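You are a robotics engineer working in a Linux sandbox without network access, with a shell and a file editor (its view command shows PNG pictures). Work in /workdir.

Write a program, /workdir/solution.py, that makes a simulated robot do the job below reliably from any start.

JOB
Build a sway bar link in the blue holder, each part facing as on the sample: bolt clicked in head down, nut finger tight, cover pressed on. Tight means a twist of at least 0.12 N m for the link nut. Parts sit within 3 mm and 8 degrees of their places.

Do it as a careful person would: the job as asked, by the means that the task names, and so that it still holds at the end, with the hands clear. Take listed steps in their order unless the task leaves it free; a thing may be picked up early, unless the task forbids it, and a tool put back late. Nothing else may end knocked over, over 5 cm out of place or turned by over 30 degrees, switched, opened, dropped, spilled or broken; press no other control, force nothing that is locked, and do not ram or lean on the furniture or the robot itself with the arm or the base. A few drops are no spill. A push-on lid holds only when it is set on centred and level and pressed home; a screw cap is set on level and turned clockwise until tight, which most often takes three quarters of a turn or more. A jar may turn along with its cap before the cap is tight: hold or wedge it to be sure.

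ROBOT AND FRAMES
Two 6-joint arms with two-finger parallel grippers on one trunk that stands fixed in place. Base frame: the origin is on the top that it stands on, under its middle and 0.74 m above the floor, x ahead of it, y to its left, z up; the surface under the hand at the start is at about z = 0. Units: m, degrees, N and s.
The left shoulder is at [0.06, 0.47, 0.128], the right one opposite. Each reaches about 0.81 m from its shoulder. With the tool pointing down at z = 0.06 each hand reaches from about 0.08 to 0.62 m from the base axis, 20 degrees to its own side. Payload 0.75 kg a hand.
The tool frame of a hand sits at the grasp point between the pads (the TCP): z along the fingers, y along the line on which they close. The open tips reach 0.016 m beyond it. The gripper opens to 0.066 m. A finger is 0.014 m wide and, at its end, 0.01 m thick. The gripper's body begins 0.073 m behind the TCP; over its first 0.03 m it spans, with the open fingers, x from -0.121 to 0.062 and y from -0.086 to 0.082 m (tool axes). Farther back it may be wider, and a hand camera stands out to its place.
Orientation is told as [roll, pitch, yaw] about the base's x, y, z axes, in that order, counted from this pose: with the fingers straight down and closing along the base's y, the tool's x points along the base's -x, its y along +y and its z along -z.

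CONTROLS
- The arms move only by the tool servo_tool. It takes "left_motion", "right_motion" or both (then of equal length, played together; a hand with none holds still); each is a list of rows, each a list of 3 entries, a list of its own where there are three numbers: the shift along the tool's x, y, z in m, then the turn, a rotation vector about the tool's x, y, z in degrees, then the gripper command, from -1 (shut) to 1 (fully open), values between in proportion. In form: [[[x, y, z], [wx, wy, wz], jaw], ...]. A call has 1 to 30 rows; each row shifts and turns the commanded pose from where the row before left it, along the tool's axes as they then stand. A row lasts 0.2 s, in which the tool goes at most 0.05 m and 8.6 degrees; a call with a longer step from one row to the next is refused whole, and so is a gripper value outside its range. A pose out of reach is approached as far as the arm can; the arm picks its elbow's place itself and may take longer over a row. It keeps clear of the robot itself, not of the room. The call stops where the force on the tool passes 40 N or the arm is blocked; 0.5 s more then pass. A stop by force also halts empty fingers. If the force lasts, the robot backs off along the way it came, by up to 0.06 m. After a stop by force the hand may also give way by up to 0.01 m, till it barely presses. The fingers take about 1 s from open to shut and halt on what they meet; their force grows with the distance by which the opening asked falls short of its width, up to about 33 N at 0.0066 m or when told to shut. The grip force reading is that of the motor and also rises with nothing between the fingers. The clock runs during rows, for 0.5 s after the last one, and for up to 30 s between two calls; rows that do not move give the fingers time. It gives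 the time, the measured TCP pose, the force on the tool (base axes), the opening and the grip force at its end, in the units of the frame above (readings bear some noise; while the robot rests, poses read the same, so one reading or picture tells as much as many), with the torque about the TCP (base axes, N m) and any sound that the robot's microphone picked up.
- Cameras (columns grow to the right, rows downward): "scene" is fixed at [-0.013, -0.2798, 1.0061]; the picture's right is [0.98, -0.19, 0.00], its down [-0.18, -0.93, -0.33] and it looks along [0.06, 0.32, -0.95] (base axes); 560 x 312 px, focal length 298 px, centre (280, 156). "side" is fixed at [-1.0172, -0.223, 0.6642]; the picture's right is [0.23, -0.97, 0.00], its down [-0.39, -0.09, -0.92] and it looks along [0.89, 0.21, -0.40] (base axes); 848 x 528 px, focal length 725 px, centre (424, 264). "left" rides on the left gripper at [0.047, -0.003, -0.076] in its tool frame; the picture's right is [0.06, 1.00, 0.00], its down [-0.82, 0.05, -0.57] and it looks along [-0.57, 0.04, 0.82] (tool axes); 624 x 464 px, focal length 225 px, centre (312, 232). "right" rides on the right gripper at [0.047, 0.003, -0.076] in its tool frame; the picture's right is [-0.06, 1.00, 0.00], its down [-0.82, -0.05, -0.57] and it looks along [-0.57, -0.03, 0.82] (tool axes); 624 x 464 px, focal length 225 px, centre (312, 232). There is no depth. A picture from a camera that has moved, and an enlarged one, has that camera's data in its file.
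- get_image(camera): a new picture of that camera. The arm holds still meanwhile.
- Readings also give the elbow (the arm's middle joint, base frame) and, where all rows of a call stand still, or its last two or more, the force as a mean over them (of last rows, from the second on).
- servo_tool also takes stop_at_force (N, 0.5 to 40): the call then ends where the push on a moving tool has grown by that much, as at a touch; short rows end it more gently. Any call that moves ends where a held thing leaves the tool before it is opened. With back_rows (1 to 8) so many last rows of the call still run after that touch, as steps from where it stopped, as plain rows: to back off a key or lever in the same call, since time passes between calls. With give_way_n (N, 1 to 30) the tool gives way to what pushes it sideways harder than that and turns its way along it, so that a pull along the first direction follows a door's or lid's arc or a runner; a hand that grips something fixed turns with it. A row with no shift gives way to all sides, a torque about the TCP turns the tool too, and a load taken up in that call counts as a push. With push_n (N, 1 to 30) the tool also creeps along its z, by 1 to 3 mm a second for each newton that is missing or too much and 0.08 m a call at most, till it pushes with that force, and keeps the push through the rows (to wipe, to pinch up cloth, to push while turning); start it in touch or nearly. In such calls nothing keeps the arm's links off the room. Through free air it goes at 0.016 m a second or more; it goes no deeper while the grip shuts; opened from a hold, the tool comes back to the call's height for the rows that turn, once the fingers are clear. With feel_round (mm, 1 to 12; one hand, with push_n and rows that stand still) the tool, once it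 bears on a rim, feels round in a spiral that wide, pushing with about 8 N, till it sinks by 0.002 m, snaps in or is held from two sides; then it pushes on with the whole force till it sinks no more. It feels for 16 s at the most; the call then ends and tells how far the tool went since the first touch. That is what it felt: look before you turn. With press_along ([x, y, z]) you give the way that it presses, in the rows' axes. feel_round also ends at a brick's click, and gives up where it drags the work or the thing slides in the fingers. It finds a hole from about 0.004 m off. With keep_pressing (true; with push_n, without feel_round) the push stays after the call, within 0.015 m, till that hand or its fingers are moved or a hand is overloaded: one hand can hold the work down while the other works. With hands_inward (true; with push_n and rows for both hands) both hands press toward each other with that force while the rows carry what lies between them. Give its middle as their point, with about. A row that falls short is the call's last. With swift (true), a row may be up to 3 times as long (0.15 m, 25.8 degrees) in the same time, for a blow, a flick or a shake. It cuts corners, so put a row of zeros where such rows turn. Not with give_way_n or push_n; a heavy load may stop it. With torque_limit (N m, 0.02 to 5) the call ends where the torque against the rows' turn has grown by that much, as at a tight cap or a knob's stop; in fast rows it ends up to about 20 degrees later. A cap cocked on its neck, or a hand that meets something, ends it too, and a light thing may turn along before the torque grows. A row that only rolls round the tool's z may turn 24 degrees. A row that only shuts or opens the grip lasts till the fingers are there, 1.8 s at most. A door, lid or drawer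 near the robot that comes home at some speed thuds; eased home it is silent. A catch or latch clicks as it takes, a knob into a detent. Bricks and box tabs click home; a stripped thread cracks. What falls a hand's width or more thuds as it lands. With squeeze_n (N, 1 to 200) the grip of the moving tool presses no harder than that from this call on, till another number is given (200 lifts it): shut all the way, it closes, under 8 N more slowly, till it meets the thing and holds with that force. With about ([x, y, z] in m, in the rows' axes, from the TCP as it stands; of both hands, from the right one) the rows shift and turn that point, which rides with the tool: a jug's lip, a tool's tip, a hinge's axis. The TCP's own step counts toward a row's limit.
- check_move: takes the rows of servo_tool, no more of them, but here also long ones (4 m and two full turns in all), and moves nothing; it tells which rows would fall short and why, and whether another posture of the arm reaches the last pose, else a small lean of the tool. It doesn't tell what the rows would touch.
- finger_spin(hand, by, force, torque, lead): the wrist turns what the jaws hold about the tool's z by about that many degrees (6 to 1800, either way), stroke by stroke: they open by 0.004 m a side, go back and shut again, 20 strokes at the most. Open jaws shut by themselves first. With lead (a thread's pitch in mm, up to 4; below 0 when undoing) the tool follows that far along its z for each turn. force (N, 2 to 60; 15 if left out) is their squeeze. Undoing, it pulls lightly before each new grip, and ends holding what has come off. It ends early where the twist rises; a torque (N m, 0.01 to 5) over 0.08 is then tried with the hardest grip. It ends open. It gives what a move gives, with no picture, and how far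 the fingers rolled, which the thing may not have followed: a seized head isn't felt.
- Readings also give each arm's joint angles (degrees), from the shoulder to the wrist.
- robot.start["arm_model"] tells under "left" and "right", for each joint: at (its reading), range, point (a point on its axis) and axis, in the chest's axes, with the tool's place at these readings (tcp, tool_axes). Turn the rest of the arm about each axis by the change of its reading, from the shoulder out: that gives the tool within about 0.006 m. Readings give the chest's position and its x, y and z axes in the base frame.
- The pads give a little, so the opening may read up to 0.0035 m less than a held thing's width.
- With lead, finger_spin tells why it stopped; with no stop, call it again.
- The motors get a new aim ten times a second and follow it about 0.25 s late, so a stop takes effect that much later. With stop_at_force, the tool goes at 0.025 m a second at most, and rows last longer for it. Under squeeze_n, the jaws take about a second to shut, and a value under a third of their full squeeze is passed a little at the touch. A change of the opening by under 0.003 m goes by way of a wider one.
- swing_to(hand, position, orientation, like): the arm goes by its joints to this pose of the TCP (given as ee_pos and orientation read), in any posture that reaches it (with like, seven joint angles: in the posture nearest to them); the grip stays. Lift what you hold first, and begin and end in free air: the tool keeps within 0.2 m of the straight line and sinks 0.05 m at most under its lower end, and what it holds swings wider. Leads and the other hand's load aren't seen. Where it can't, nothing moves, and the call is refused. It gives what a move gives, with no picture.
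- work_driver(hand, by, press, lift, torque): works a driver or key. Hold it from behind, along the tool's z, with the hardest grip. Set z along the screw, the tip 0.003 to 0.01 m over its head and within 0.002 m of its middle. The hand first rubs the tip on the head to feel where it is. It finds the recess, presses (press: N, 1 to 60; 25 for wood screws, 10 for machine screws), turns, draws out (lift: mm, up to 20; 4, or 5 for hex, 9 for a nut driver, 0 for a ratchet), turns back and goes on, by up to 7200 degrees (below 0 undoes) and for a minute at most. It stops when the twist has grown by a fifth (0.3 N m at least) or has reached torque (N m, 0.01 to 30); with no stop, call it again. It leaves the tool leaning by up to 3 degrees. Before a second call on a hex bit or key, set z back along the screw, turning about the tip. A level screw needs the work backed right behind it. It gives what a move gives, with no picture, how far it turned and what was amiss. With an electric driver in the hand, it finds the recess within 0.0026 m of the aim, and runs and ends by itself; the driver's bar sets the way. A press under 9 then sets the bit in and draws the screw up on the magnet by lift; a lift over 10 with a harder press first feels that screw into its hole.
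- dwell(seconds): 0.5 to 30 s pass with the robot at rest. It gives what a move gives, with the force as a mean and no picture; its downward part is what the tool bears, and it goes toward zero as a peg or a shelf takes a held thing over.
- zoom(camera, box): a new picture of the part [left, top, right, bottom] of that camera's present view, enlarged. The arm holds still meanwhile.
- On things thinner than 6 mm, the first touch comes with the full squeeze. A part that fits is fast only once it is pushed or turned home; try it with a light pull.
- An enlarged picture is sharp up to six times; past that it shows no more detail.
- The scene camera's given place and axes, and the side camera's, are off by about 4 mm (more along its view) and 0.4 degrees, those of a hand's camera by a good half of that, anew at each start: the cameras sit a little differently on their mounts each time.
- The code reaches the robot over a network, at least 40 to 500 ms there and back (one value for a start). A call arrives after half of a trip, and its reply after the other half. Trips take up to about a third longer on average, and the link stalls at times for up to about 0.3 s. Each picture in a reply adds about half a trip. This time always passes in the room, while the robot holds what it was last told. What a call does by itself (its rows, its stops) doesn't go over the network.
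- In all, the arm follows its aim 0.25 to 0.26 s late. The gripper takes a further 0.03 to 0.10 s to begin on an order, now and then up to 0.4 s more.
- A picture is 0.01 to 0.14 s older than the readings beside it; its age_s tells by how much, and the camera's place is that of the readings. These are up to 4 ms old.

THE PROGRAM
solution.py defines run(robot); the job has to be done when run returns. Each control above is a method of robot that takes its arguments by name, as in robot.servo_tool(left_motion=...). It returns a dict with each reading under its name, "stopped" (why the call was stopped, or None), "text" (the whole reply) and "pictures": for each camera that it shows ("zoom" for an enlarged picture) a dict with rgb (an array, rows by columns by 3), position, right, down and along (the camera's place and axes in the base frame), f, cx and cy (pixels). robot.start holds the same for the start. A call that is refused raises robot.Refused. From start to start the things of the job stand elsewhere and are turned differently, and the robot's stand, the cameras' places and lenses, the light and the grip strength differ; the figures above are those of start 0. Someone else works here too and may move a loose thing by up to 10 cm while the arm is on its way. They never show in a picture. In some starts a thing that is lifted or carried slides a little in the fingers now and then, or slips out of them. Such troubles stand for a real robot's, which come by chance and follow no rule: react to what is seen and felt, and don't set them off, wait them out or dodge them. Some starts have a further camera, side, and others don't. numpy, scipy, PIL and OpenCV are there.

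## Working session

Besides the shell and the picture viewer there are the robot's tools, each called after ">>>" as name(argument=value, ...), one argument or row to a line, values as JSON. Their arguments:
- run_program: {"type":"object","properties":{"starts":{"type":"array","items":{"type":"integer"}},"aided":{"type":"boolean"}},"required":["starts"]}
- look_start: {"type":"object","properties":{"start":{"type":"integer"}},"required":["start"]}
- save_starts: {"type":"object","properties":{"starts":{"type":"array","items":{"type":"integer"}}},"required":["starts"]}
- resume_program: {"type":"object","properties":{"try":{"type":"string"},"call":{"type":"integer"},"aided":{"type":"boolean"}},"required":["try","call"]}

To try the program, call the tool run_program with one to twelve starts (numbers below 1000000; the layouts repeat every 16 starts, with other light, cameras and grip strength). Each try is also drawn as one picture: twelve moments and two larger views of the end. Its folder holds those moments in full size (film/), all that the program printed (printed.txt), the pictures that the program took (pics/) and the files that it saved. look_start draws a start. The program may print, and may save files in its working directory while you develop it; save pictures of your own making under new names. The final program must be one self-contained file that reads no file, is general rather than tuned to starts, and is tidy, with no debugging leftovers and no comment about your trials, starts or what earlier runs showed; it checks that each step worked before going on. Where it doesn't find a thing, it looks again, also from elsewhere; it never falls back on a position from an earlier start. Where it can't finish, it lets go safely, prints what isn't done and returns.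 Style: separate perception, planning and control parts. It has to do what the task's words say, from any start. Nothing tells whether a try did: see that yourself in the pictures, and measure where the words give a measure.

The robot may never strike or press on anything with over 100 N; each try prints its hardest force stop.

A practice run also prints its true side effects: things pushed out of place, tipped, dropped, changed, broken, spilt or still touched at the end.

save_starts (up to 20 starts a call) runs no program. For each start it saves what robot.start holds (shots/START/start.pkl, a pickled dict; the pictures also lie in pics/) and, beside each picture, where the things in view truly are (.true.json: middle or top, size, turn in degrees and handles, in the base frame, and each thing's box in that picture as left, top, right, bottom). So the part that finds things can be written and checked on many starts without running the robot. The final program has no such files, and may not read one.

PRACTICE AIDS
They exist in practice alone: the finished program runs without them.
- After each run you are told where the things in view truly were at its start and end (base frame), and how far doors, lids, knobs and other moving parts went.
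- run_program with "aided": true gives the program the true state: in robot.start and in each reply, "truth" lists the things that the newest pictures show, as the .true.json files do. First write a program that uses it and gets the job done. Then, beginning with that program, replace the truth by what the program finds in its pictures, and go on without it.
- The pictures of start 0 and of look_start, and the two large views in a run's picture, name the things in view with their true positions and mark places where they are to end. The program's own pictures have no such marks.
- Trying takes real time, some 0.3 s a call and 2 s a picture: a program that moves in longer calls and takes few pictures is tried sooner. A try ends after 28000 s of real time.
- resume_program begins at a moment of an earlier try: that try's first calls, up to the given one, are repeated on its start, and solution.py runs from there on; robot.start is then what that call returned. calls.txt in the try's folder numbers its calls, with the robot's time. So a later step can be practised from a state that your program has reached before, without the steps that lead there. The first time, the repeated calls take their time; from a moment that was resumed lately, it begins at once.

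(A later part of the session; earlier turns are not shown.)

View /workdir/tmp/a.png

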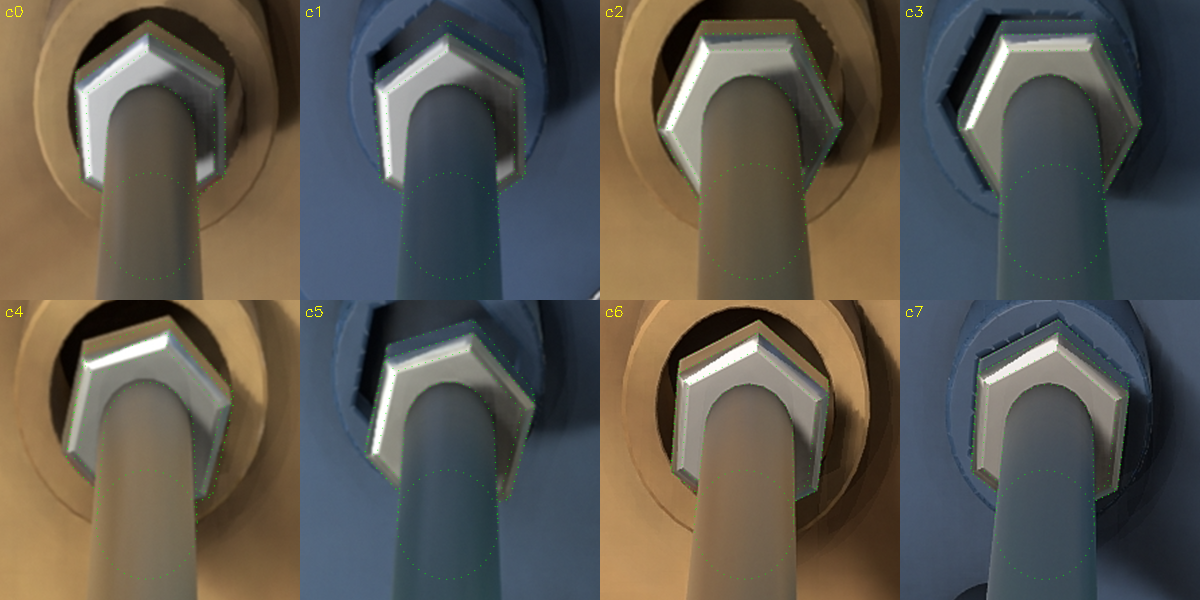

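```bash
cd /workdir; wc -l src/*.py dev/*.py; cat dev/mk.sh; cat dev/xlib.py dev/y1.py dev/y2.py dev/vl.py dev/ed.py
```

```text
   109 src/a1_geom.py
    54 src/a2_arm.py
   131 src/b_shapes.py
   213 src/c_fit.py
    83 src/d_models.py
   136 src/e_calib.py
    78 src/f_eyes.py
   218 src/g_detect.py
   193 src/h_space.py
   160 src/i_scene.py
   287 src/j_plan.py
   190 src/k_hand.py
   128 src/l_rig.py
   237 src/m_skills.py
    16 dev/an1.py
    71 dev/ba.py
   112 dev/e1.py
   641 dev/e2.py
    54 dev/e3.py
    38 dev/e4.py
     8 dev/ed.py
    21 dev/g1.py
    33 dev/g10.py
    10 dev/g11.py
    11 dev/g12.py
    14 dev/g13.py
    12 dev/g14.py
    11 dev/g15.py
    12 dev/g16.py
    13 dev/g17.py
    28 dev/g18.py
    16 dev/g19.py
    16 dev/g2.py
     5 dev/g20.py
     7 dev/g21.py
    26 dev/g22.py
     3 dev/g23.py
     4 dev/g24.py
    14 dev/g25.py
    49 dev/g26.py
    42 dev/g27.py
    10 dev/g3.py
     8 dev/g30.py
     6 dev/g31.py
    34 dev/g32.py
    28 dev/g33.py
    10 dev/g34.py
    11 dev/g35.py
    17 dev/g4.py
    17 dev/g5.py
    33 dev/g6.py
    24 dev/g7.py
    21 dev/g8.py
    59 dev/g9.py
    32 dev/kin.py
    20 dev/lags.py
    11 dev/mont.py
    76 dev/vl.py
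    15 dev/x1.py
    44 dev/x10.py
    22 dev/x11.py
    18 dev/x12.py
    48 dev/x2.py
    11 dev/x3.py
    12 dev/x4.py
    25 dev/x5.py
    18 dev/x6.py
     9 dev/x7.py
    41 dev/x8.py
    36 dev/x9.py
    46 dev/xlib.py
     9 dev/y1.py
    19 dev/y2.py
  4294 total
#!/bin/bash
cd /workdir/dev; (echo "import os;os.environ['OPENBLAS_NUM_THREADS']='1'"; cat ../src/*.py xlib.py $@) > ../solution.py; python3 -m pyflakes ../solution.py 2>/dev/null | grep -v 'imported but' ; python3 -c "import ast;ast.parse(open('../solution.py').read())"


import time,pickle,os,sys,traceback,io
np.set_printoptions(precision=2,suppress=True,linewidth=200)
class Log:
    def __init__(s,robot): s.r=robot;s.L=[];s.start=robot.start;s.Refused=robot.Refused;s.n=0;s.tag=None;s.truth=robot.start.get('truth');s.clock=0
    def __getattr__(s,n):
        def f(**k):
            t=time.time();s.n+=1
            try: r=getattr(s.r,n)(**k)
            except s.Refused as e: note('REFUSED',n,e);raise
            e={kk:v for kk,v in r.items() if kk!='pictures'}
            e['cams']={c:{kk:v for kk,v in p.items() if kk!='rgb'} for c,p in r.get('pictures',{}).items()}
            for c,p in r.get('pictures',{}).items(): cv2.imwrite('im_%04d.png'%s.n,p['rgb'][:,:,::-1])
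            if r.get('truth'): s.truth=r['truth']
            s.clock=r.get('clock',s.clock)
            s.L.append(dict(n=s.n,fn=n,args=k,r=e,wall=time.time()-t,t0=t,tag=s.tag))
            return r
        return f
    def save(s): pickle.dump(s.L,open('log.pkl','wb'))
LOG=None
def note(*a):
    with open('notes.txt','a') as f: print('[%d]'%(LOG.n if LOG else 0),*a,file=f)
def _named(): return {k:v for k,v in globals().items() if isinstance(v,(Kind,Shape,type)) and (not isinstance(v,type) or v.__module__==__name__)}
class _P(pickle.Pickler):
    def persistent_id(s,o):
        if o is LOG: return 'LOG'
        if isinstance(o,(Kind,Shape,type)):
            for k,v in _named().items():
                if v is o: return k
class _U(pickle.Unpickler):
    def persistent_load(s,k): return globals()[k]
def checkpoint(obj,tag=''):
    def slim(v): v.blurred={}
    for v in getattr(obj,'rig',obj).eyes.lenses.values(): slim(v)
    with open('ck_%04d.pkl'%LOG.n,'wb') as f: _P(f).dump(obj)
    note('CHECKPOINT',tag,'t=%.0f'%LOG.clock);LOG.save()
def restore(run,n):
    if LOG: LOG.n=n
    return _U(open('/workdir/runs/%s/ck_%04d.pkl'%(run,n),'rb')).load()
def run(robot):
    global LOG
    LOG=L=Log(robot)
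    try: main(L)
    except Exception: note(traceback.format_exc());print(traceback.format_exc()[-500:])
    finally: L.save()
def main(robot):
    rig=Rig(robot);rig.get_bearings();sc=rig.scene
    for p in sc.parts:
        if not p.peg: note(p.kind.name,p.pose.p*1000,p.pose.axis)
    c=rig.calibration
    for s in SIDES: note(c.slip(s)/DEG)
    note({k:sc.fixture(k).p*1000 for k in sc.fixtures})
    checkpoint(rig,'calibrated')
    steps(rig)
def which(robot,runs):
    """find the run whose checkpoint has the same joint readings"""
    best=[]
    for run,n in runs:
        rig=restore(run,n);best.append((sum(np.abs(rig.hands[s].q-joints_for(s,told_pose(robot.start,s))).sum() for s in SIDES),run,n))
    _,run,n=min(best);return restore(run,n)
def steps(rig,last=10):
    B=Builder(rig)
    for step in STEPS[len(rig.scene.stack):last]:
        for attempt in range(3):
            try: B.mount(step);break
            except Stuck as e:
                note('STUCK',e)
                if any(h.load for h in rig.hands.values()): return
                for h in rig.hands.values():
                    if h.pose.p[2]<0.15: h.slide(h.pose.moved(0.04*UP))
                rig.survey()
        else: return
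        checkpoint(rig,'mounted '+step.kind.name)
import pickle,glob,sys,json,time
import os
for _f in sorted(os.listdir('/workdir/src')):
    if _f.endswith('.py'): exec(compile(open('/workdir/src/'+_f).read(),_f,'exec'))
from mont import mont
np.set_printoptions(precision=2,suppress=True,linewidth=200)
_L={}
def log(run):
    if run not in _L: _L[run]={e['n']:e for e in pickle.load(open(f'/workdir/runs/{run}/log.pkl','rb'))}
    return _L[run]
def view(run,n):
    c=dict(list(log(run)[n]['r']['cams'].values())[0]);c['rgb']=cv2.imread(f'/workdir/runs/{run}/im_{n:04d}.png')[:,:,::-1]
    return View(c,log(run)[n]['args']['camera'])
def draw(v,items,k=2,crop=True,hiders=()):
    im=cv2.resize(v.rgb[:,:,::-1],None,fx=k,fy=k,interpolation=cv2.INTER_CUBIC);U=[]
    for sh,po in items:
        P,uv,n=visible_edges(v,sh,po,hiders);U.append(uv)
        for u in uv: cv2.circle(im,tuple(int(round((x*k-0.5)*16)) for x in u),14,(0,255,0),-1,cv2.LINE_AA,4)
    if crop and len(np.vstack(U)):
        U=np.vstack(U)*k;c=(U.min(0)+U.max(0))/2;r=max((U.max(0)-U.min(0)).max()*0.58,30)
        im=cv2.getRectSubPix(im,(int(2*r),int(2*r)),tuple(map(float,c)))
    return im
def shapefit(make,x0,obs,free,prior=None,sc=(5,3,2,1.5,1.2,1.2)):
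    """obs: list of [view,pose]; make(dict)->Shape"""
    x=dict(x0)
    for s in sc:
        sh=make(x);Js=[];n=len(free);rows=[]
        for i,o in enumerate(obs):
            v,po=o[:2];P,uv,nr=visible_edges(v,sh,po,spacing=3);f,w=find_edges(v,uv,nr,s)
            J=np.zeros((len(P),n+6*len(obs)));J[:,n+6*i:n+6*i+6]=edge_jacobian(v,P,nr,po.p)
            for j,k in enumerate(free):
                y=dict(x);y[k]+=0.02;P2,uv2,n2=visible_edges(v,make(y),po,spacing=3)
                from scipy.spatial import cKDTree
                d,ix=cKDTree(np.c_[P2,n2*0.002]).query(np.c_[P,nr*0.002])
                dd=((uv2[ix]-uv)*(nr+n2[ix])/2).sum(1)/0.02;dd[d>0.0006]=0;dd[np.abs(dd)>2*v.f/v.pose.inv(po.p)[2]*MM]=0;J[:,j]=dd
            rows.append((J,f,w))
        J,f,w=(np.concatenate(z) for z in zip(*rows));st=np.zeros(J.shape[1])
        pr=np.diag(np.r_[np.ones(n)*3,np.tile([1e3,1e3,1e3,100,100,100],len(obs))])
        for _ in range(8):
            W=w/(1+((f-J@st)/(0.6*s))**2)**2;H=J.T@(J*W[:,None])+pr;st=np.linalg.solve(H,J.T@(W*f))
        for j,k in enumerate(free): x[k]+=st[j]
        for i,o in enumerate(obs): o[1]=o[1].nudged(st[n+6*i:n+6*i+6])
    sd=np.sqrt(np.diag(np.linalg.inv(H)))[:n]
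    print({k:(round(float(x[k]),2),round(float(s),2)) for k,s in zip(free,sd)},'score',np.mean(w*np.exp(-0.5*(f-J@st)**2)))
    return x
def heat(v,po,rmax,z0,z1,st=0.1,rmin=3):
    a=np.linspace(0,2*np.pi,90,endpoint=False);rs=np.arange(rmin,rmax,st);zs=np.arange(z0,z1,st)
    b=cv2.GaussianBlur(v.tone,(0,0),0.8);gx,gy=(cv2.Sobel(b,cv2.CV_32F,*d)/8 for d in ((1,0),(0,1)));g=np.sqrt((gx**2+gy**2).sum(2));g=(g/(g+0.3)).astype(np.float32)
    H=[]
    for z in zs:
        P=np.stack([rs[:,None]*np.cos(a),rs[:,None]*np.sin(a),np.full((len(rs),len(a)),z)],-1)*MM
        uv=(v.pixels(po(P))-0.5).astype(np.float32);H.append(cv2.remap(g,uv[...,0],uv[...,1],cv2.INTER_LINEAR).mean(1))
    H=np.array(H);pk=np.argwhere(H==cv2.dilate(H,np.ones((9,7))));pk=pk[np.argsort(-H[pk[:,0],pk[:,1]])][:10]
    return H,[(round(float(rs[j]),2),round(float(zs[i]),2),round(float(H[i,j]),2)) for i,j in pk]
def pv(run,n):
    c=json.load(open(f'/workdir/runs/{run}/pics/{n}.json'));c['rgb']=cv2.imread(f'/workdir/runs/{run}/pics/{n}.png')[:,:,::-1];return View(c)
def truth(s):
    T={}
    for f in glob.glob(f'/workdir/shots/{s%16}/pics/*.true.json'):
        for t in json.load(open(f))['things']: T[(t['name'],tuple(t['centre']))]=t
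    return list(T.values())

def start(s): return pickle.load(open(f'/workdir/shots/{s}/start.pkl','rb'))
def tboards(s):
    o={}
    for t in truth(s):
        if t['name']=='bolt board': o['bolt board']=Pose(rot_z(t['yaw']*DEG),t['centre'][:2]+[0])
        if t['name']=='link nut':
            R=rot_z((t['yaw']+180)*DEG);o['nut board']=Pose(R,flat(t['centre'])-R@np.array([-0.03,0.065,0]))
    return o
def mosaic(run):
    c=pickle.load(open(f'/workdir/runs/{run}/mosaic.pkl','rb'));c['rgb']=cv2.imread(f'/workdir/runs/{run}/mosaic.png')[:,:,::-1];v=View(c,'scene');v.blind=v.rgb.max(2)==0;return v
def note(*a): print(*a)
_src=open('/workdir/dev/xlib.py').read()
exec(_src[_src.index('def _named'):_src.index('def checkpoint')]);LOG=None
def restore(run,n): return _U(open('/workdir/runs/%s/ck_%04d.pkl'%(run,n),'rb')).load()
def sub(f,a,b,n=1):
    f='/workdir/src/'+f;s=open(f).read();assert a in s,(f,a);assert n==0 or s.count(a)==n,(f,a,s.count(a));open(f,'w').write(s.replace(a,b))
def redef(f,start,new,end=None):
    """replace from the line starting with `start` up to the next def/class at the same or lower indent"""
    import re
    f='/workdir/src/'+f;s=open(f).read();assert s.count(start)==1,(f,start,s.count(start));i=s.index(start);ind=len(start)-len(start.lstrip())
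    m=re.search(r'\n\n+(?= {0,%d}\S)'%ind,s[i:]);j=i+m.start()+1 if m else len(s)
    open(f,'w').write(s[:i]+new.lstrip('\n')+s[j:])
```

```bash
cd /workdir; cat src/a1_geom.py src/a2_arm.py src/k_hand.py
```

```text
import re
from itertools import islice, product

import numpy as np
import cv2
from scipy.linalg import block_diag
from scipy.spatial.distance import cdist
from scipy.spatial.transform import Rotation

MM = 0.001
DEG = np.pi / 180
UP = np.array([0.0, 0.0, 1.0])


# ======================================================================
# Geometry
# ======================================================================

def norm(v):
    return float(np.linalg.norm(v))


def unit(v):
    return np.asarray(v, float) / max(norm(v), 1e-12)


def flat(v):
    return np.array([v[0], v[1], 0.0])


def heading(angle):
    return np.array([np.cos(angle), np.sin(angle), 0.0])


def wrap(angle, period=2 * np.pi):
    return (angle + period / 2) % period - period / 2


def angle_between(a, b):
    return float(np.arccos(np.clip(unit(a) @ unit(b), -1, 1)))


def rot(vector):
    return cv2.Rodrigues(np.asarray(vector, float))[0]


def rotvec(matrix):
    return Rotation.from_matrix(matrix).as_rotvec()


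def rot_y(a):
    c, s = np.cos(a), np.sin(a)
    return np.array([[c, 0, s], [0, 1, 0], [-s, 0, c]])


def rot_z(a):
    c, s = np.cos(a), np.sin(a)
    return np.array([[c, -s, 0], [s, c, 0], [0, 0, 1]])


def turn_onto(a, b):
    """The shortest rotation that takes direction a to direction b."""
    axis = np.cross(a, b)
    if norm(axis) < 1e-9:
        axis = np.cross(a, [1, 0, 0] if abs(unit(a)[0]) < 0.9 else [0, 1, 0])
    return rot(unit(axis) * angle_between(a, b))


class Pose:
    """A rigid transform; a * b chains two, and calling one maps points."""

    def __init__(self, R=None, p=(0, 0, 0)):
        self.R = np.eye(3) if R is None else np.array(R, float)
        self.p = np.array(p, float)

    def __mul__(self, other):
        return Pose(self.R @ other.R, self.R @ other.p + self.p)

    def __call__(self, points):
        return np.asarray(points, float) @ self.R.T + self.p

    @property
    def inv(self):
        return Pose(self.R.T, -self.R.T @ self.p)

    @property
    def axis(self):
        return self.R[:, 2]

    @property
    def yaw(self):
        return float(np.arctan2(self.R[1, 0], self.R[0, 0]))

    def moved(self, shift):
        return Pose(self.R, self.p + shift)

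    def nudged(self, step):
        return Pose(rot(step[3:]) @ self.R, self.p + step[:3])

    def minus(self, other):
        """The step with which other.nudged gives this pose."""
        return np.r_[self.p - other.p, rotvec(self.R @ other.R.T)]

    def toward(self, other, share):
        return self.nudged(share * other.minus(self))


def pose_along(axis, point):
    return Pose(turn_onto(UP, axis), point)


# ======================================================================
# Geometry: the arms' joints
# ======================================================================

SIDES = ("left", "right")
SHOULDER = {"left": np.array([0.06, 0.47, 0.128]), "right": np.array([0.06, -0.47, 0.128])}
UPPER_ARM, UPPER_ARM_BEND = np.hypot(0.3, 0.05955), np.arctan2(0.05955, 0.3)
FOREARM, HAND_LENGTH = 0.3, 0.1997
JOINT_LOW = np.array([-175, -104, 2, -175, -105, -175]) * DEG
JOINT_HIGH = np.array([175, 70, 178, 175, 126, 175]) * DEG
FULL_WIDTH = 0.066
DOWN = np.diag([-1.0, 1.0, -1.0])


def elbow_at(side, q):
    return SHOULDER[side] + rot_z(q[0]) @ rot_y(q[1] + UPPER_ARM_BEND)[:, 2] * UPPER_ARM


def tool_at(side, q):
    forearm = rot_z(q[0]) @ rot_y(q[1] + q[2])
    R = forearm @ rot_z(q[3]) @ rot_y(q[4]) @ rot_z(q[5])
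    return Pose(R, elbow_at(side, q) + forearm[:, 2] * FOREARM + R[:, 2] * HAND_LENGTH)


def joints_for(side, pose):
    """The joint angles, elbow up and wrist bent down, that put the tool at a pose; None beyond reach."""
    wrist = pose.p - pose.axis * HAND_LENGTH - SHOULDER[side]
    waist, out = np.arctan2(wrist[1], wrist[0]), np.hypot(wrist[0], wrist[1])
    cosine = (wrist @ wrist - UPPER_ARM ** 2 - FOREARM ** 2) / (2 * UPPER_ARM * FOREARM)
    if abs(cosine) > 1:
        return None
    bend = np.arccos(cosine)
    lean = np.arctan2(out, wrist[2]) - np.arctan2(FOREARM * np.sin(bend), UPPER_ARM + FOREARM * cosine)
    M = (rot_z(waist) @ rot_y(lean + bend)).T @ pose.R
    return np.array([waist, lean - UPPER_ARM_BEND, bend + UPPER_ARM_BEND, np.arctan2(M[1, 2], M[0, 2]),
                     np.arccos(np.clip(M[2, 2], -1, 1)), np.arctan2(M[2, 1], -M[2, 0])])


def told_pose(reply, side):
    R = Rotation.from_euler("xyz", reply[side + "_orientation"], degrees=True).as_matrix() @ DOWN
    return Pose(R, reply[side + "_ee_pos"])


def grip_axes(yaw, pitch=0.0):
    """Tool axes that point down, turned by yaw; with pitch the wrist leans to the hand camera's side."""
    return rot_z(yaw) @ rot_y(-pitch) @ DOWN


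def joint_slope(side, q, point):
    """How a point of the tool moves for a turn of each joint."""
    here = tool_at(side, q)(point)
    return np.transpose([(tool_at(side, q + step)(point) - here) / 1e-6 for step in np.eye(6) * 1e-6])


# ======================================================================
# Control: one arm
# ======================================================================

SHOULDER_ONLY = np.eye(6)[1]


class Link:
    """Passes calls on to the robot, and keeps what its microphone picks up."""

    def __init__(self, robot):
        self.robot, self.start, self.sounds = robot, robot.start, []

    def __call__(self, control, **arguments):
        try:
            reply = getattr(self.robot, control)(**arguments)
        except self.robot.Refused as refusal:
            raise Stuck(f"{control} was refused: {refusal}") from None
        for line in reply["text"].splitlines():
            if line.startswith("heard:"):
                self.sounds += re.findall(r"[a-z]+", line[6:])
                note('HEARD', line)
        return reply


class Hand:
    """Moves one arm by true poses, allowing for the lag that weight and friction leave in its joints."""

    def __init__(self, link, side, calibration):
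        self.link, self.side, self.calibration = link, side, calibration
        self.jaw, self.load, self.drift = 1.0, None, np.zeros(6)
        self.read(link.start)
        self.aim = self.q + self.lag(self.q, 0)

    def read(self, reply):
        self.q = joints_for(self.side, told_pose(reply, self.side))
        self.width = float(reply[self.side + "_width"])
        self.posture = [float(angle) for angle in reply[self.side + "_joint angles"]]
        self.force = np.array(reply[self.side + "_force"], float)  #D
        return reply

    @property
    def pose(self):
        return self.calibration.tool(self.side, self.q)

    @property
    def true_joints(self):
        return self.q + self.calibration.slip(self.side)

    @property
    def opening(self):
        return (self.jaw + 1) / 2 * FULL_WIDTH

    def read_joints(self, pose):
        q = joints_for(self.side, pose)
        if q is None:
            raise Stuck(f"a pose lies beyond the {self.side} arm's reach")
        return q - self.calibration.slip(self.side)

    @staticmethod
    def play(q):
        """Half the range of commands over which friction holds each joint."""
        return np.array([0.12, 0.8 + 0.6 * np.sin(q[1] + UPPER_ARM_BEND), 0.25, 0.15, 0.2, 0.15]) * DEG

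    def lag(self, q, way):
        """Command less reading at which each joint slips forward (way 1), slips back (-1) or holds best (0)."""
        play = self.play(q)
        return self.drift + way * play - np.array([0, play[1] + 0.15 * DEG, 0.3 * DEG, 0, 0, 0])

    def holding(self):
        """The ways that keep each joint safely at rest for the least change of its command."""
        play = self.play(self.q)
        safe = np.maximum(1 - 0.7 * DEG / play, 0)
        return np.clip((self.aim - self.q - self.lag(self.q, 0)) / play, -safe, safe)

    def learn_drift(self, before, way):
        """After a move in free air, correct the lag by where the joints came to rest."""
        play, strain = self.play(self.q), self.aim - self.q - self.lag(self.q, 0)
        slipped = ((self.q - before) * way > 0.06 * DEG) & (np.abs(way) == 1)
        self.drift = self.drift + 0.4 * (strain - np.where(slipped, way * play, np.clip(strain, -play, play)))

    def send(self, rows, **options):
        return self.read(self.link("servo_tool", **{self.side + "_motion": rows}, **options))

    def drive(self, aims, step=0.04, rest=0, **options):
        """Take the commanded joints through the aims, then stand still for so many rows."""
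        joints = [self.aim]
        for aim in aims:
            last = joints[-1]
            move = tool_at(self.side, aim).minus(tool_at(self.side, last))
            count = max(stride(last, aim) / step, norm(move[:3]) / step, norm(move[3:]) / (7 * DEG),
                        np.abs(aim - last).max() / (7 * DEG))
            joints += list(np.linspace(last, aim, int(count) + 2)[1:])
        joints += [joints[-1]] * rest
        while len(joints) > 1:
            poses = [tool_at(self.side, q) for q in joints[:31]]
            moves = [a.inv * b for a, b in zip(poses, poses[1:])]
            reply = self.send([[m.p.tolist(), (rotvec(m.R) / DEG).tolist(), self.jaw] for m in moves], **options)
            if reply["stopped"]:
                note('STOPPED', reply['text'][:600])
                self.aim = self.q + self.lag(self.q, 0)
                raise Stuck(f"the {self.side} arm was stopped: {reply['stopped']}")
            joints = joints[len(moves):]
            self.aim = joints[0]

    def anchor(self):
        """In free air, set the commanded pose to a known one."""
        self.drift = np.zeros(6)
        self.aim = self.q + self.lag(self.q, 0)
        pose = tool_at(self.side, self.aim)
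        angles = Rotation.from_matrix(pose.R @ DOWN).as_euler("xyz", degrees=True)
        self.read(self.link("swing_to", hand=self.side, position=pose.p.tolist(), orientation=angles.tolist(),
                            like=self.posture))

    def through(self, joints, step, free=True):
        """Go through postures as they are read, each joint led by the lag that its way of turning calls for."""
        aims, way = [], None
        for a, b in zip(joints, joints[1:]):
            last, way = way, np.clip((b - a) * LEVERS / (0.1 * stride(a, b) + 1e-9), -1, 1)
            if last is None or np.abs(way - last).max() > 0.7:
                aims.append(a + self.lag(a, way))
            aims.append(b + self.lag(b, way))
        self.drive(aims, step)
        if free:
            self.learn_drift(joints[-2], way)

    def follow(self, path):
        """Go along true joint waypoints."""
        self.through([q - self.calibration.slip(self.side) for q in path], 0.04)

    def slide(self, goal, step=0.01, free=True):
        """Go straight to a pose."""
        start = self.pose
        shares = np.linspace(0, 1, int(norm(goal.p - start.p) / 0.015) + 2)
        self.through([self.read_joints(start.toward(goal, share)) for share in shares], step, free)

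    def open(self, width, rest=3, **options):
        self.set_opening(width)
        self.drive([], rest=rest, **options)

    def set_opening(self, width):
        """Have the fingers go to a width during the next move."""
        self.jaw = float(np.clip(2 * width / FULL_WIDTH - 1, -1, 1))

    def nudge(self, turn, rest=0):
        """Slowly turn some joints and hold the others; returns the way that each was led."""
        way = np.where(turn != 0, np.sign(turn), self.holding())
        self.drive([self.q + turn + self.lag(self.q, way)], 0.004, rest)
        return way

    def relax(self):
        """Command what keeps every joint where it is."""
        self.nudge(np.zeros(6))

    def raised(self, goal, height, point=(0, 0, 0)):
        """The pose from which the shoulder alone lowers a point of the tool by a height into the goal."""
        q = self.read_joints(goal) + self.calibration.slip(self.side)
        return tool_at(self.side, q + SHOULDER_ONLY * height / joint_slope(self.side, q, point)[2, 1])

    def sink(self, depth, point=(0, 0, 0)):
        """Lower a point of the tool by the shoulder alone; what stops it is pressed by about 1 N for each mm left."""
        self.nudge(-SHOULDER_ONLY * depth / joint_slope(self.side, self.true_joints, point)[2, 1], rest=1)

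    def settle(self, goal, point=(0, 0, 0), within=0.5 * MM, slack=2 * MM, tries=14):
        """Nudge single joints until a point of the tool is at its place in the goal, or within slack of it on the
        shoulder's arc. Returns whether it is."""
        target = self.read_joints(goal)
        for attempt in range(tries):
            miss, ease = goal(point) - self.pose(point), 1 + attempt / tries
            slope = joint_slope(self.side, self.true_joints, point)
            turn = np.zeros(6)
            turn[[1, 3, 4]] = np.linalg.solve(slope[:, [1, 3, 4]], miss)
            lean = angle_between(tool_at(self.side, self.true_joints + turn).axis, goal.axis)
            aside = norm(slope[:2, 3:5] @ turn[3:5])
            spin = (goal.minus(self.pose)[3:]) @ goal.axis
            if aside < within * ease and abs(miss[2]) < slack * ease and lean < 1.5 * DEG * ease and abs(spin) < 2 * DEG:
                note('settled', attempt, miss * 1000, round(aside * 1000, 2), goal.minus(self.pose)[3:] / DEG)
                return True
            if lean > 1.3 * DEG * ease:
                turn = target - self.q
            turn[5] = spin * (abs(spin) > 1.2 * DEG)
            worth = np.abs(turn) * np.r_[np.linalg.norm(slope, axis=0)[:5], 1]
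            turn *= worth > np.array([within, 0.7 * slack, within, 0.5 * within, 0.5 * within, 0])
            before = self.q
            self.learn_drift(before, self.nudge(turn))
            note('   nudge', miss * 1000, turn / DEG, (self.q - before) / DEG, self.drift / DEG)
        note('UNSETTLED', (goal(point) - self.pose(point)) * 1000, goal.minus(self.pose)[3:] / DEG)
        return False
```

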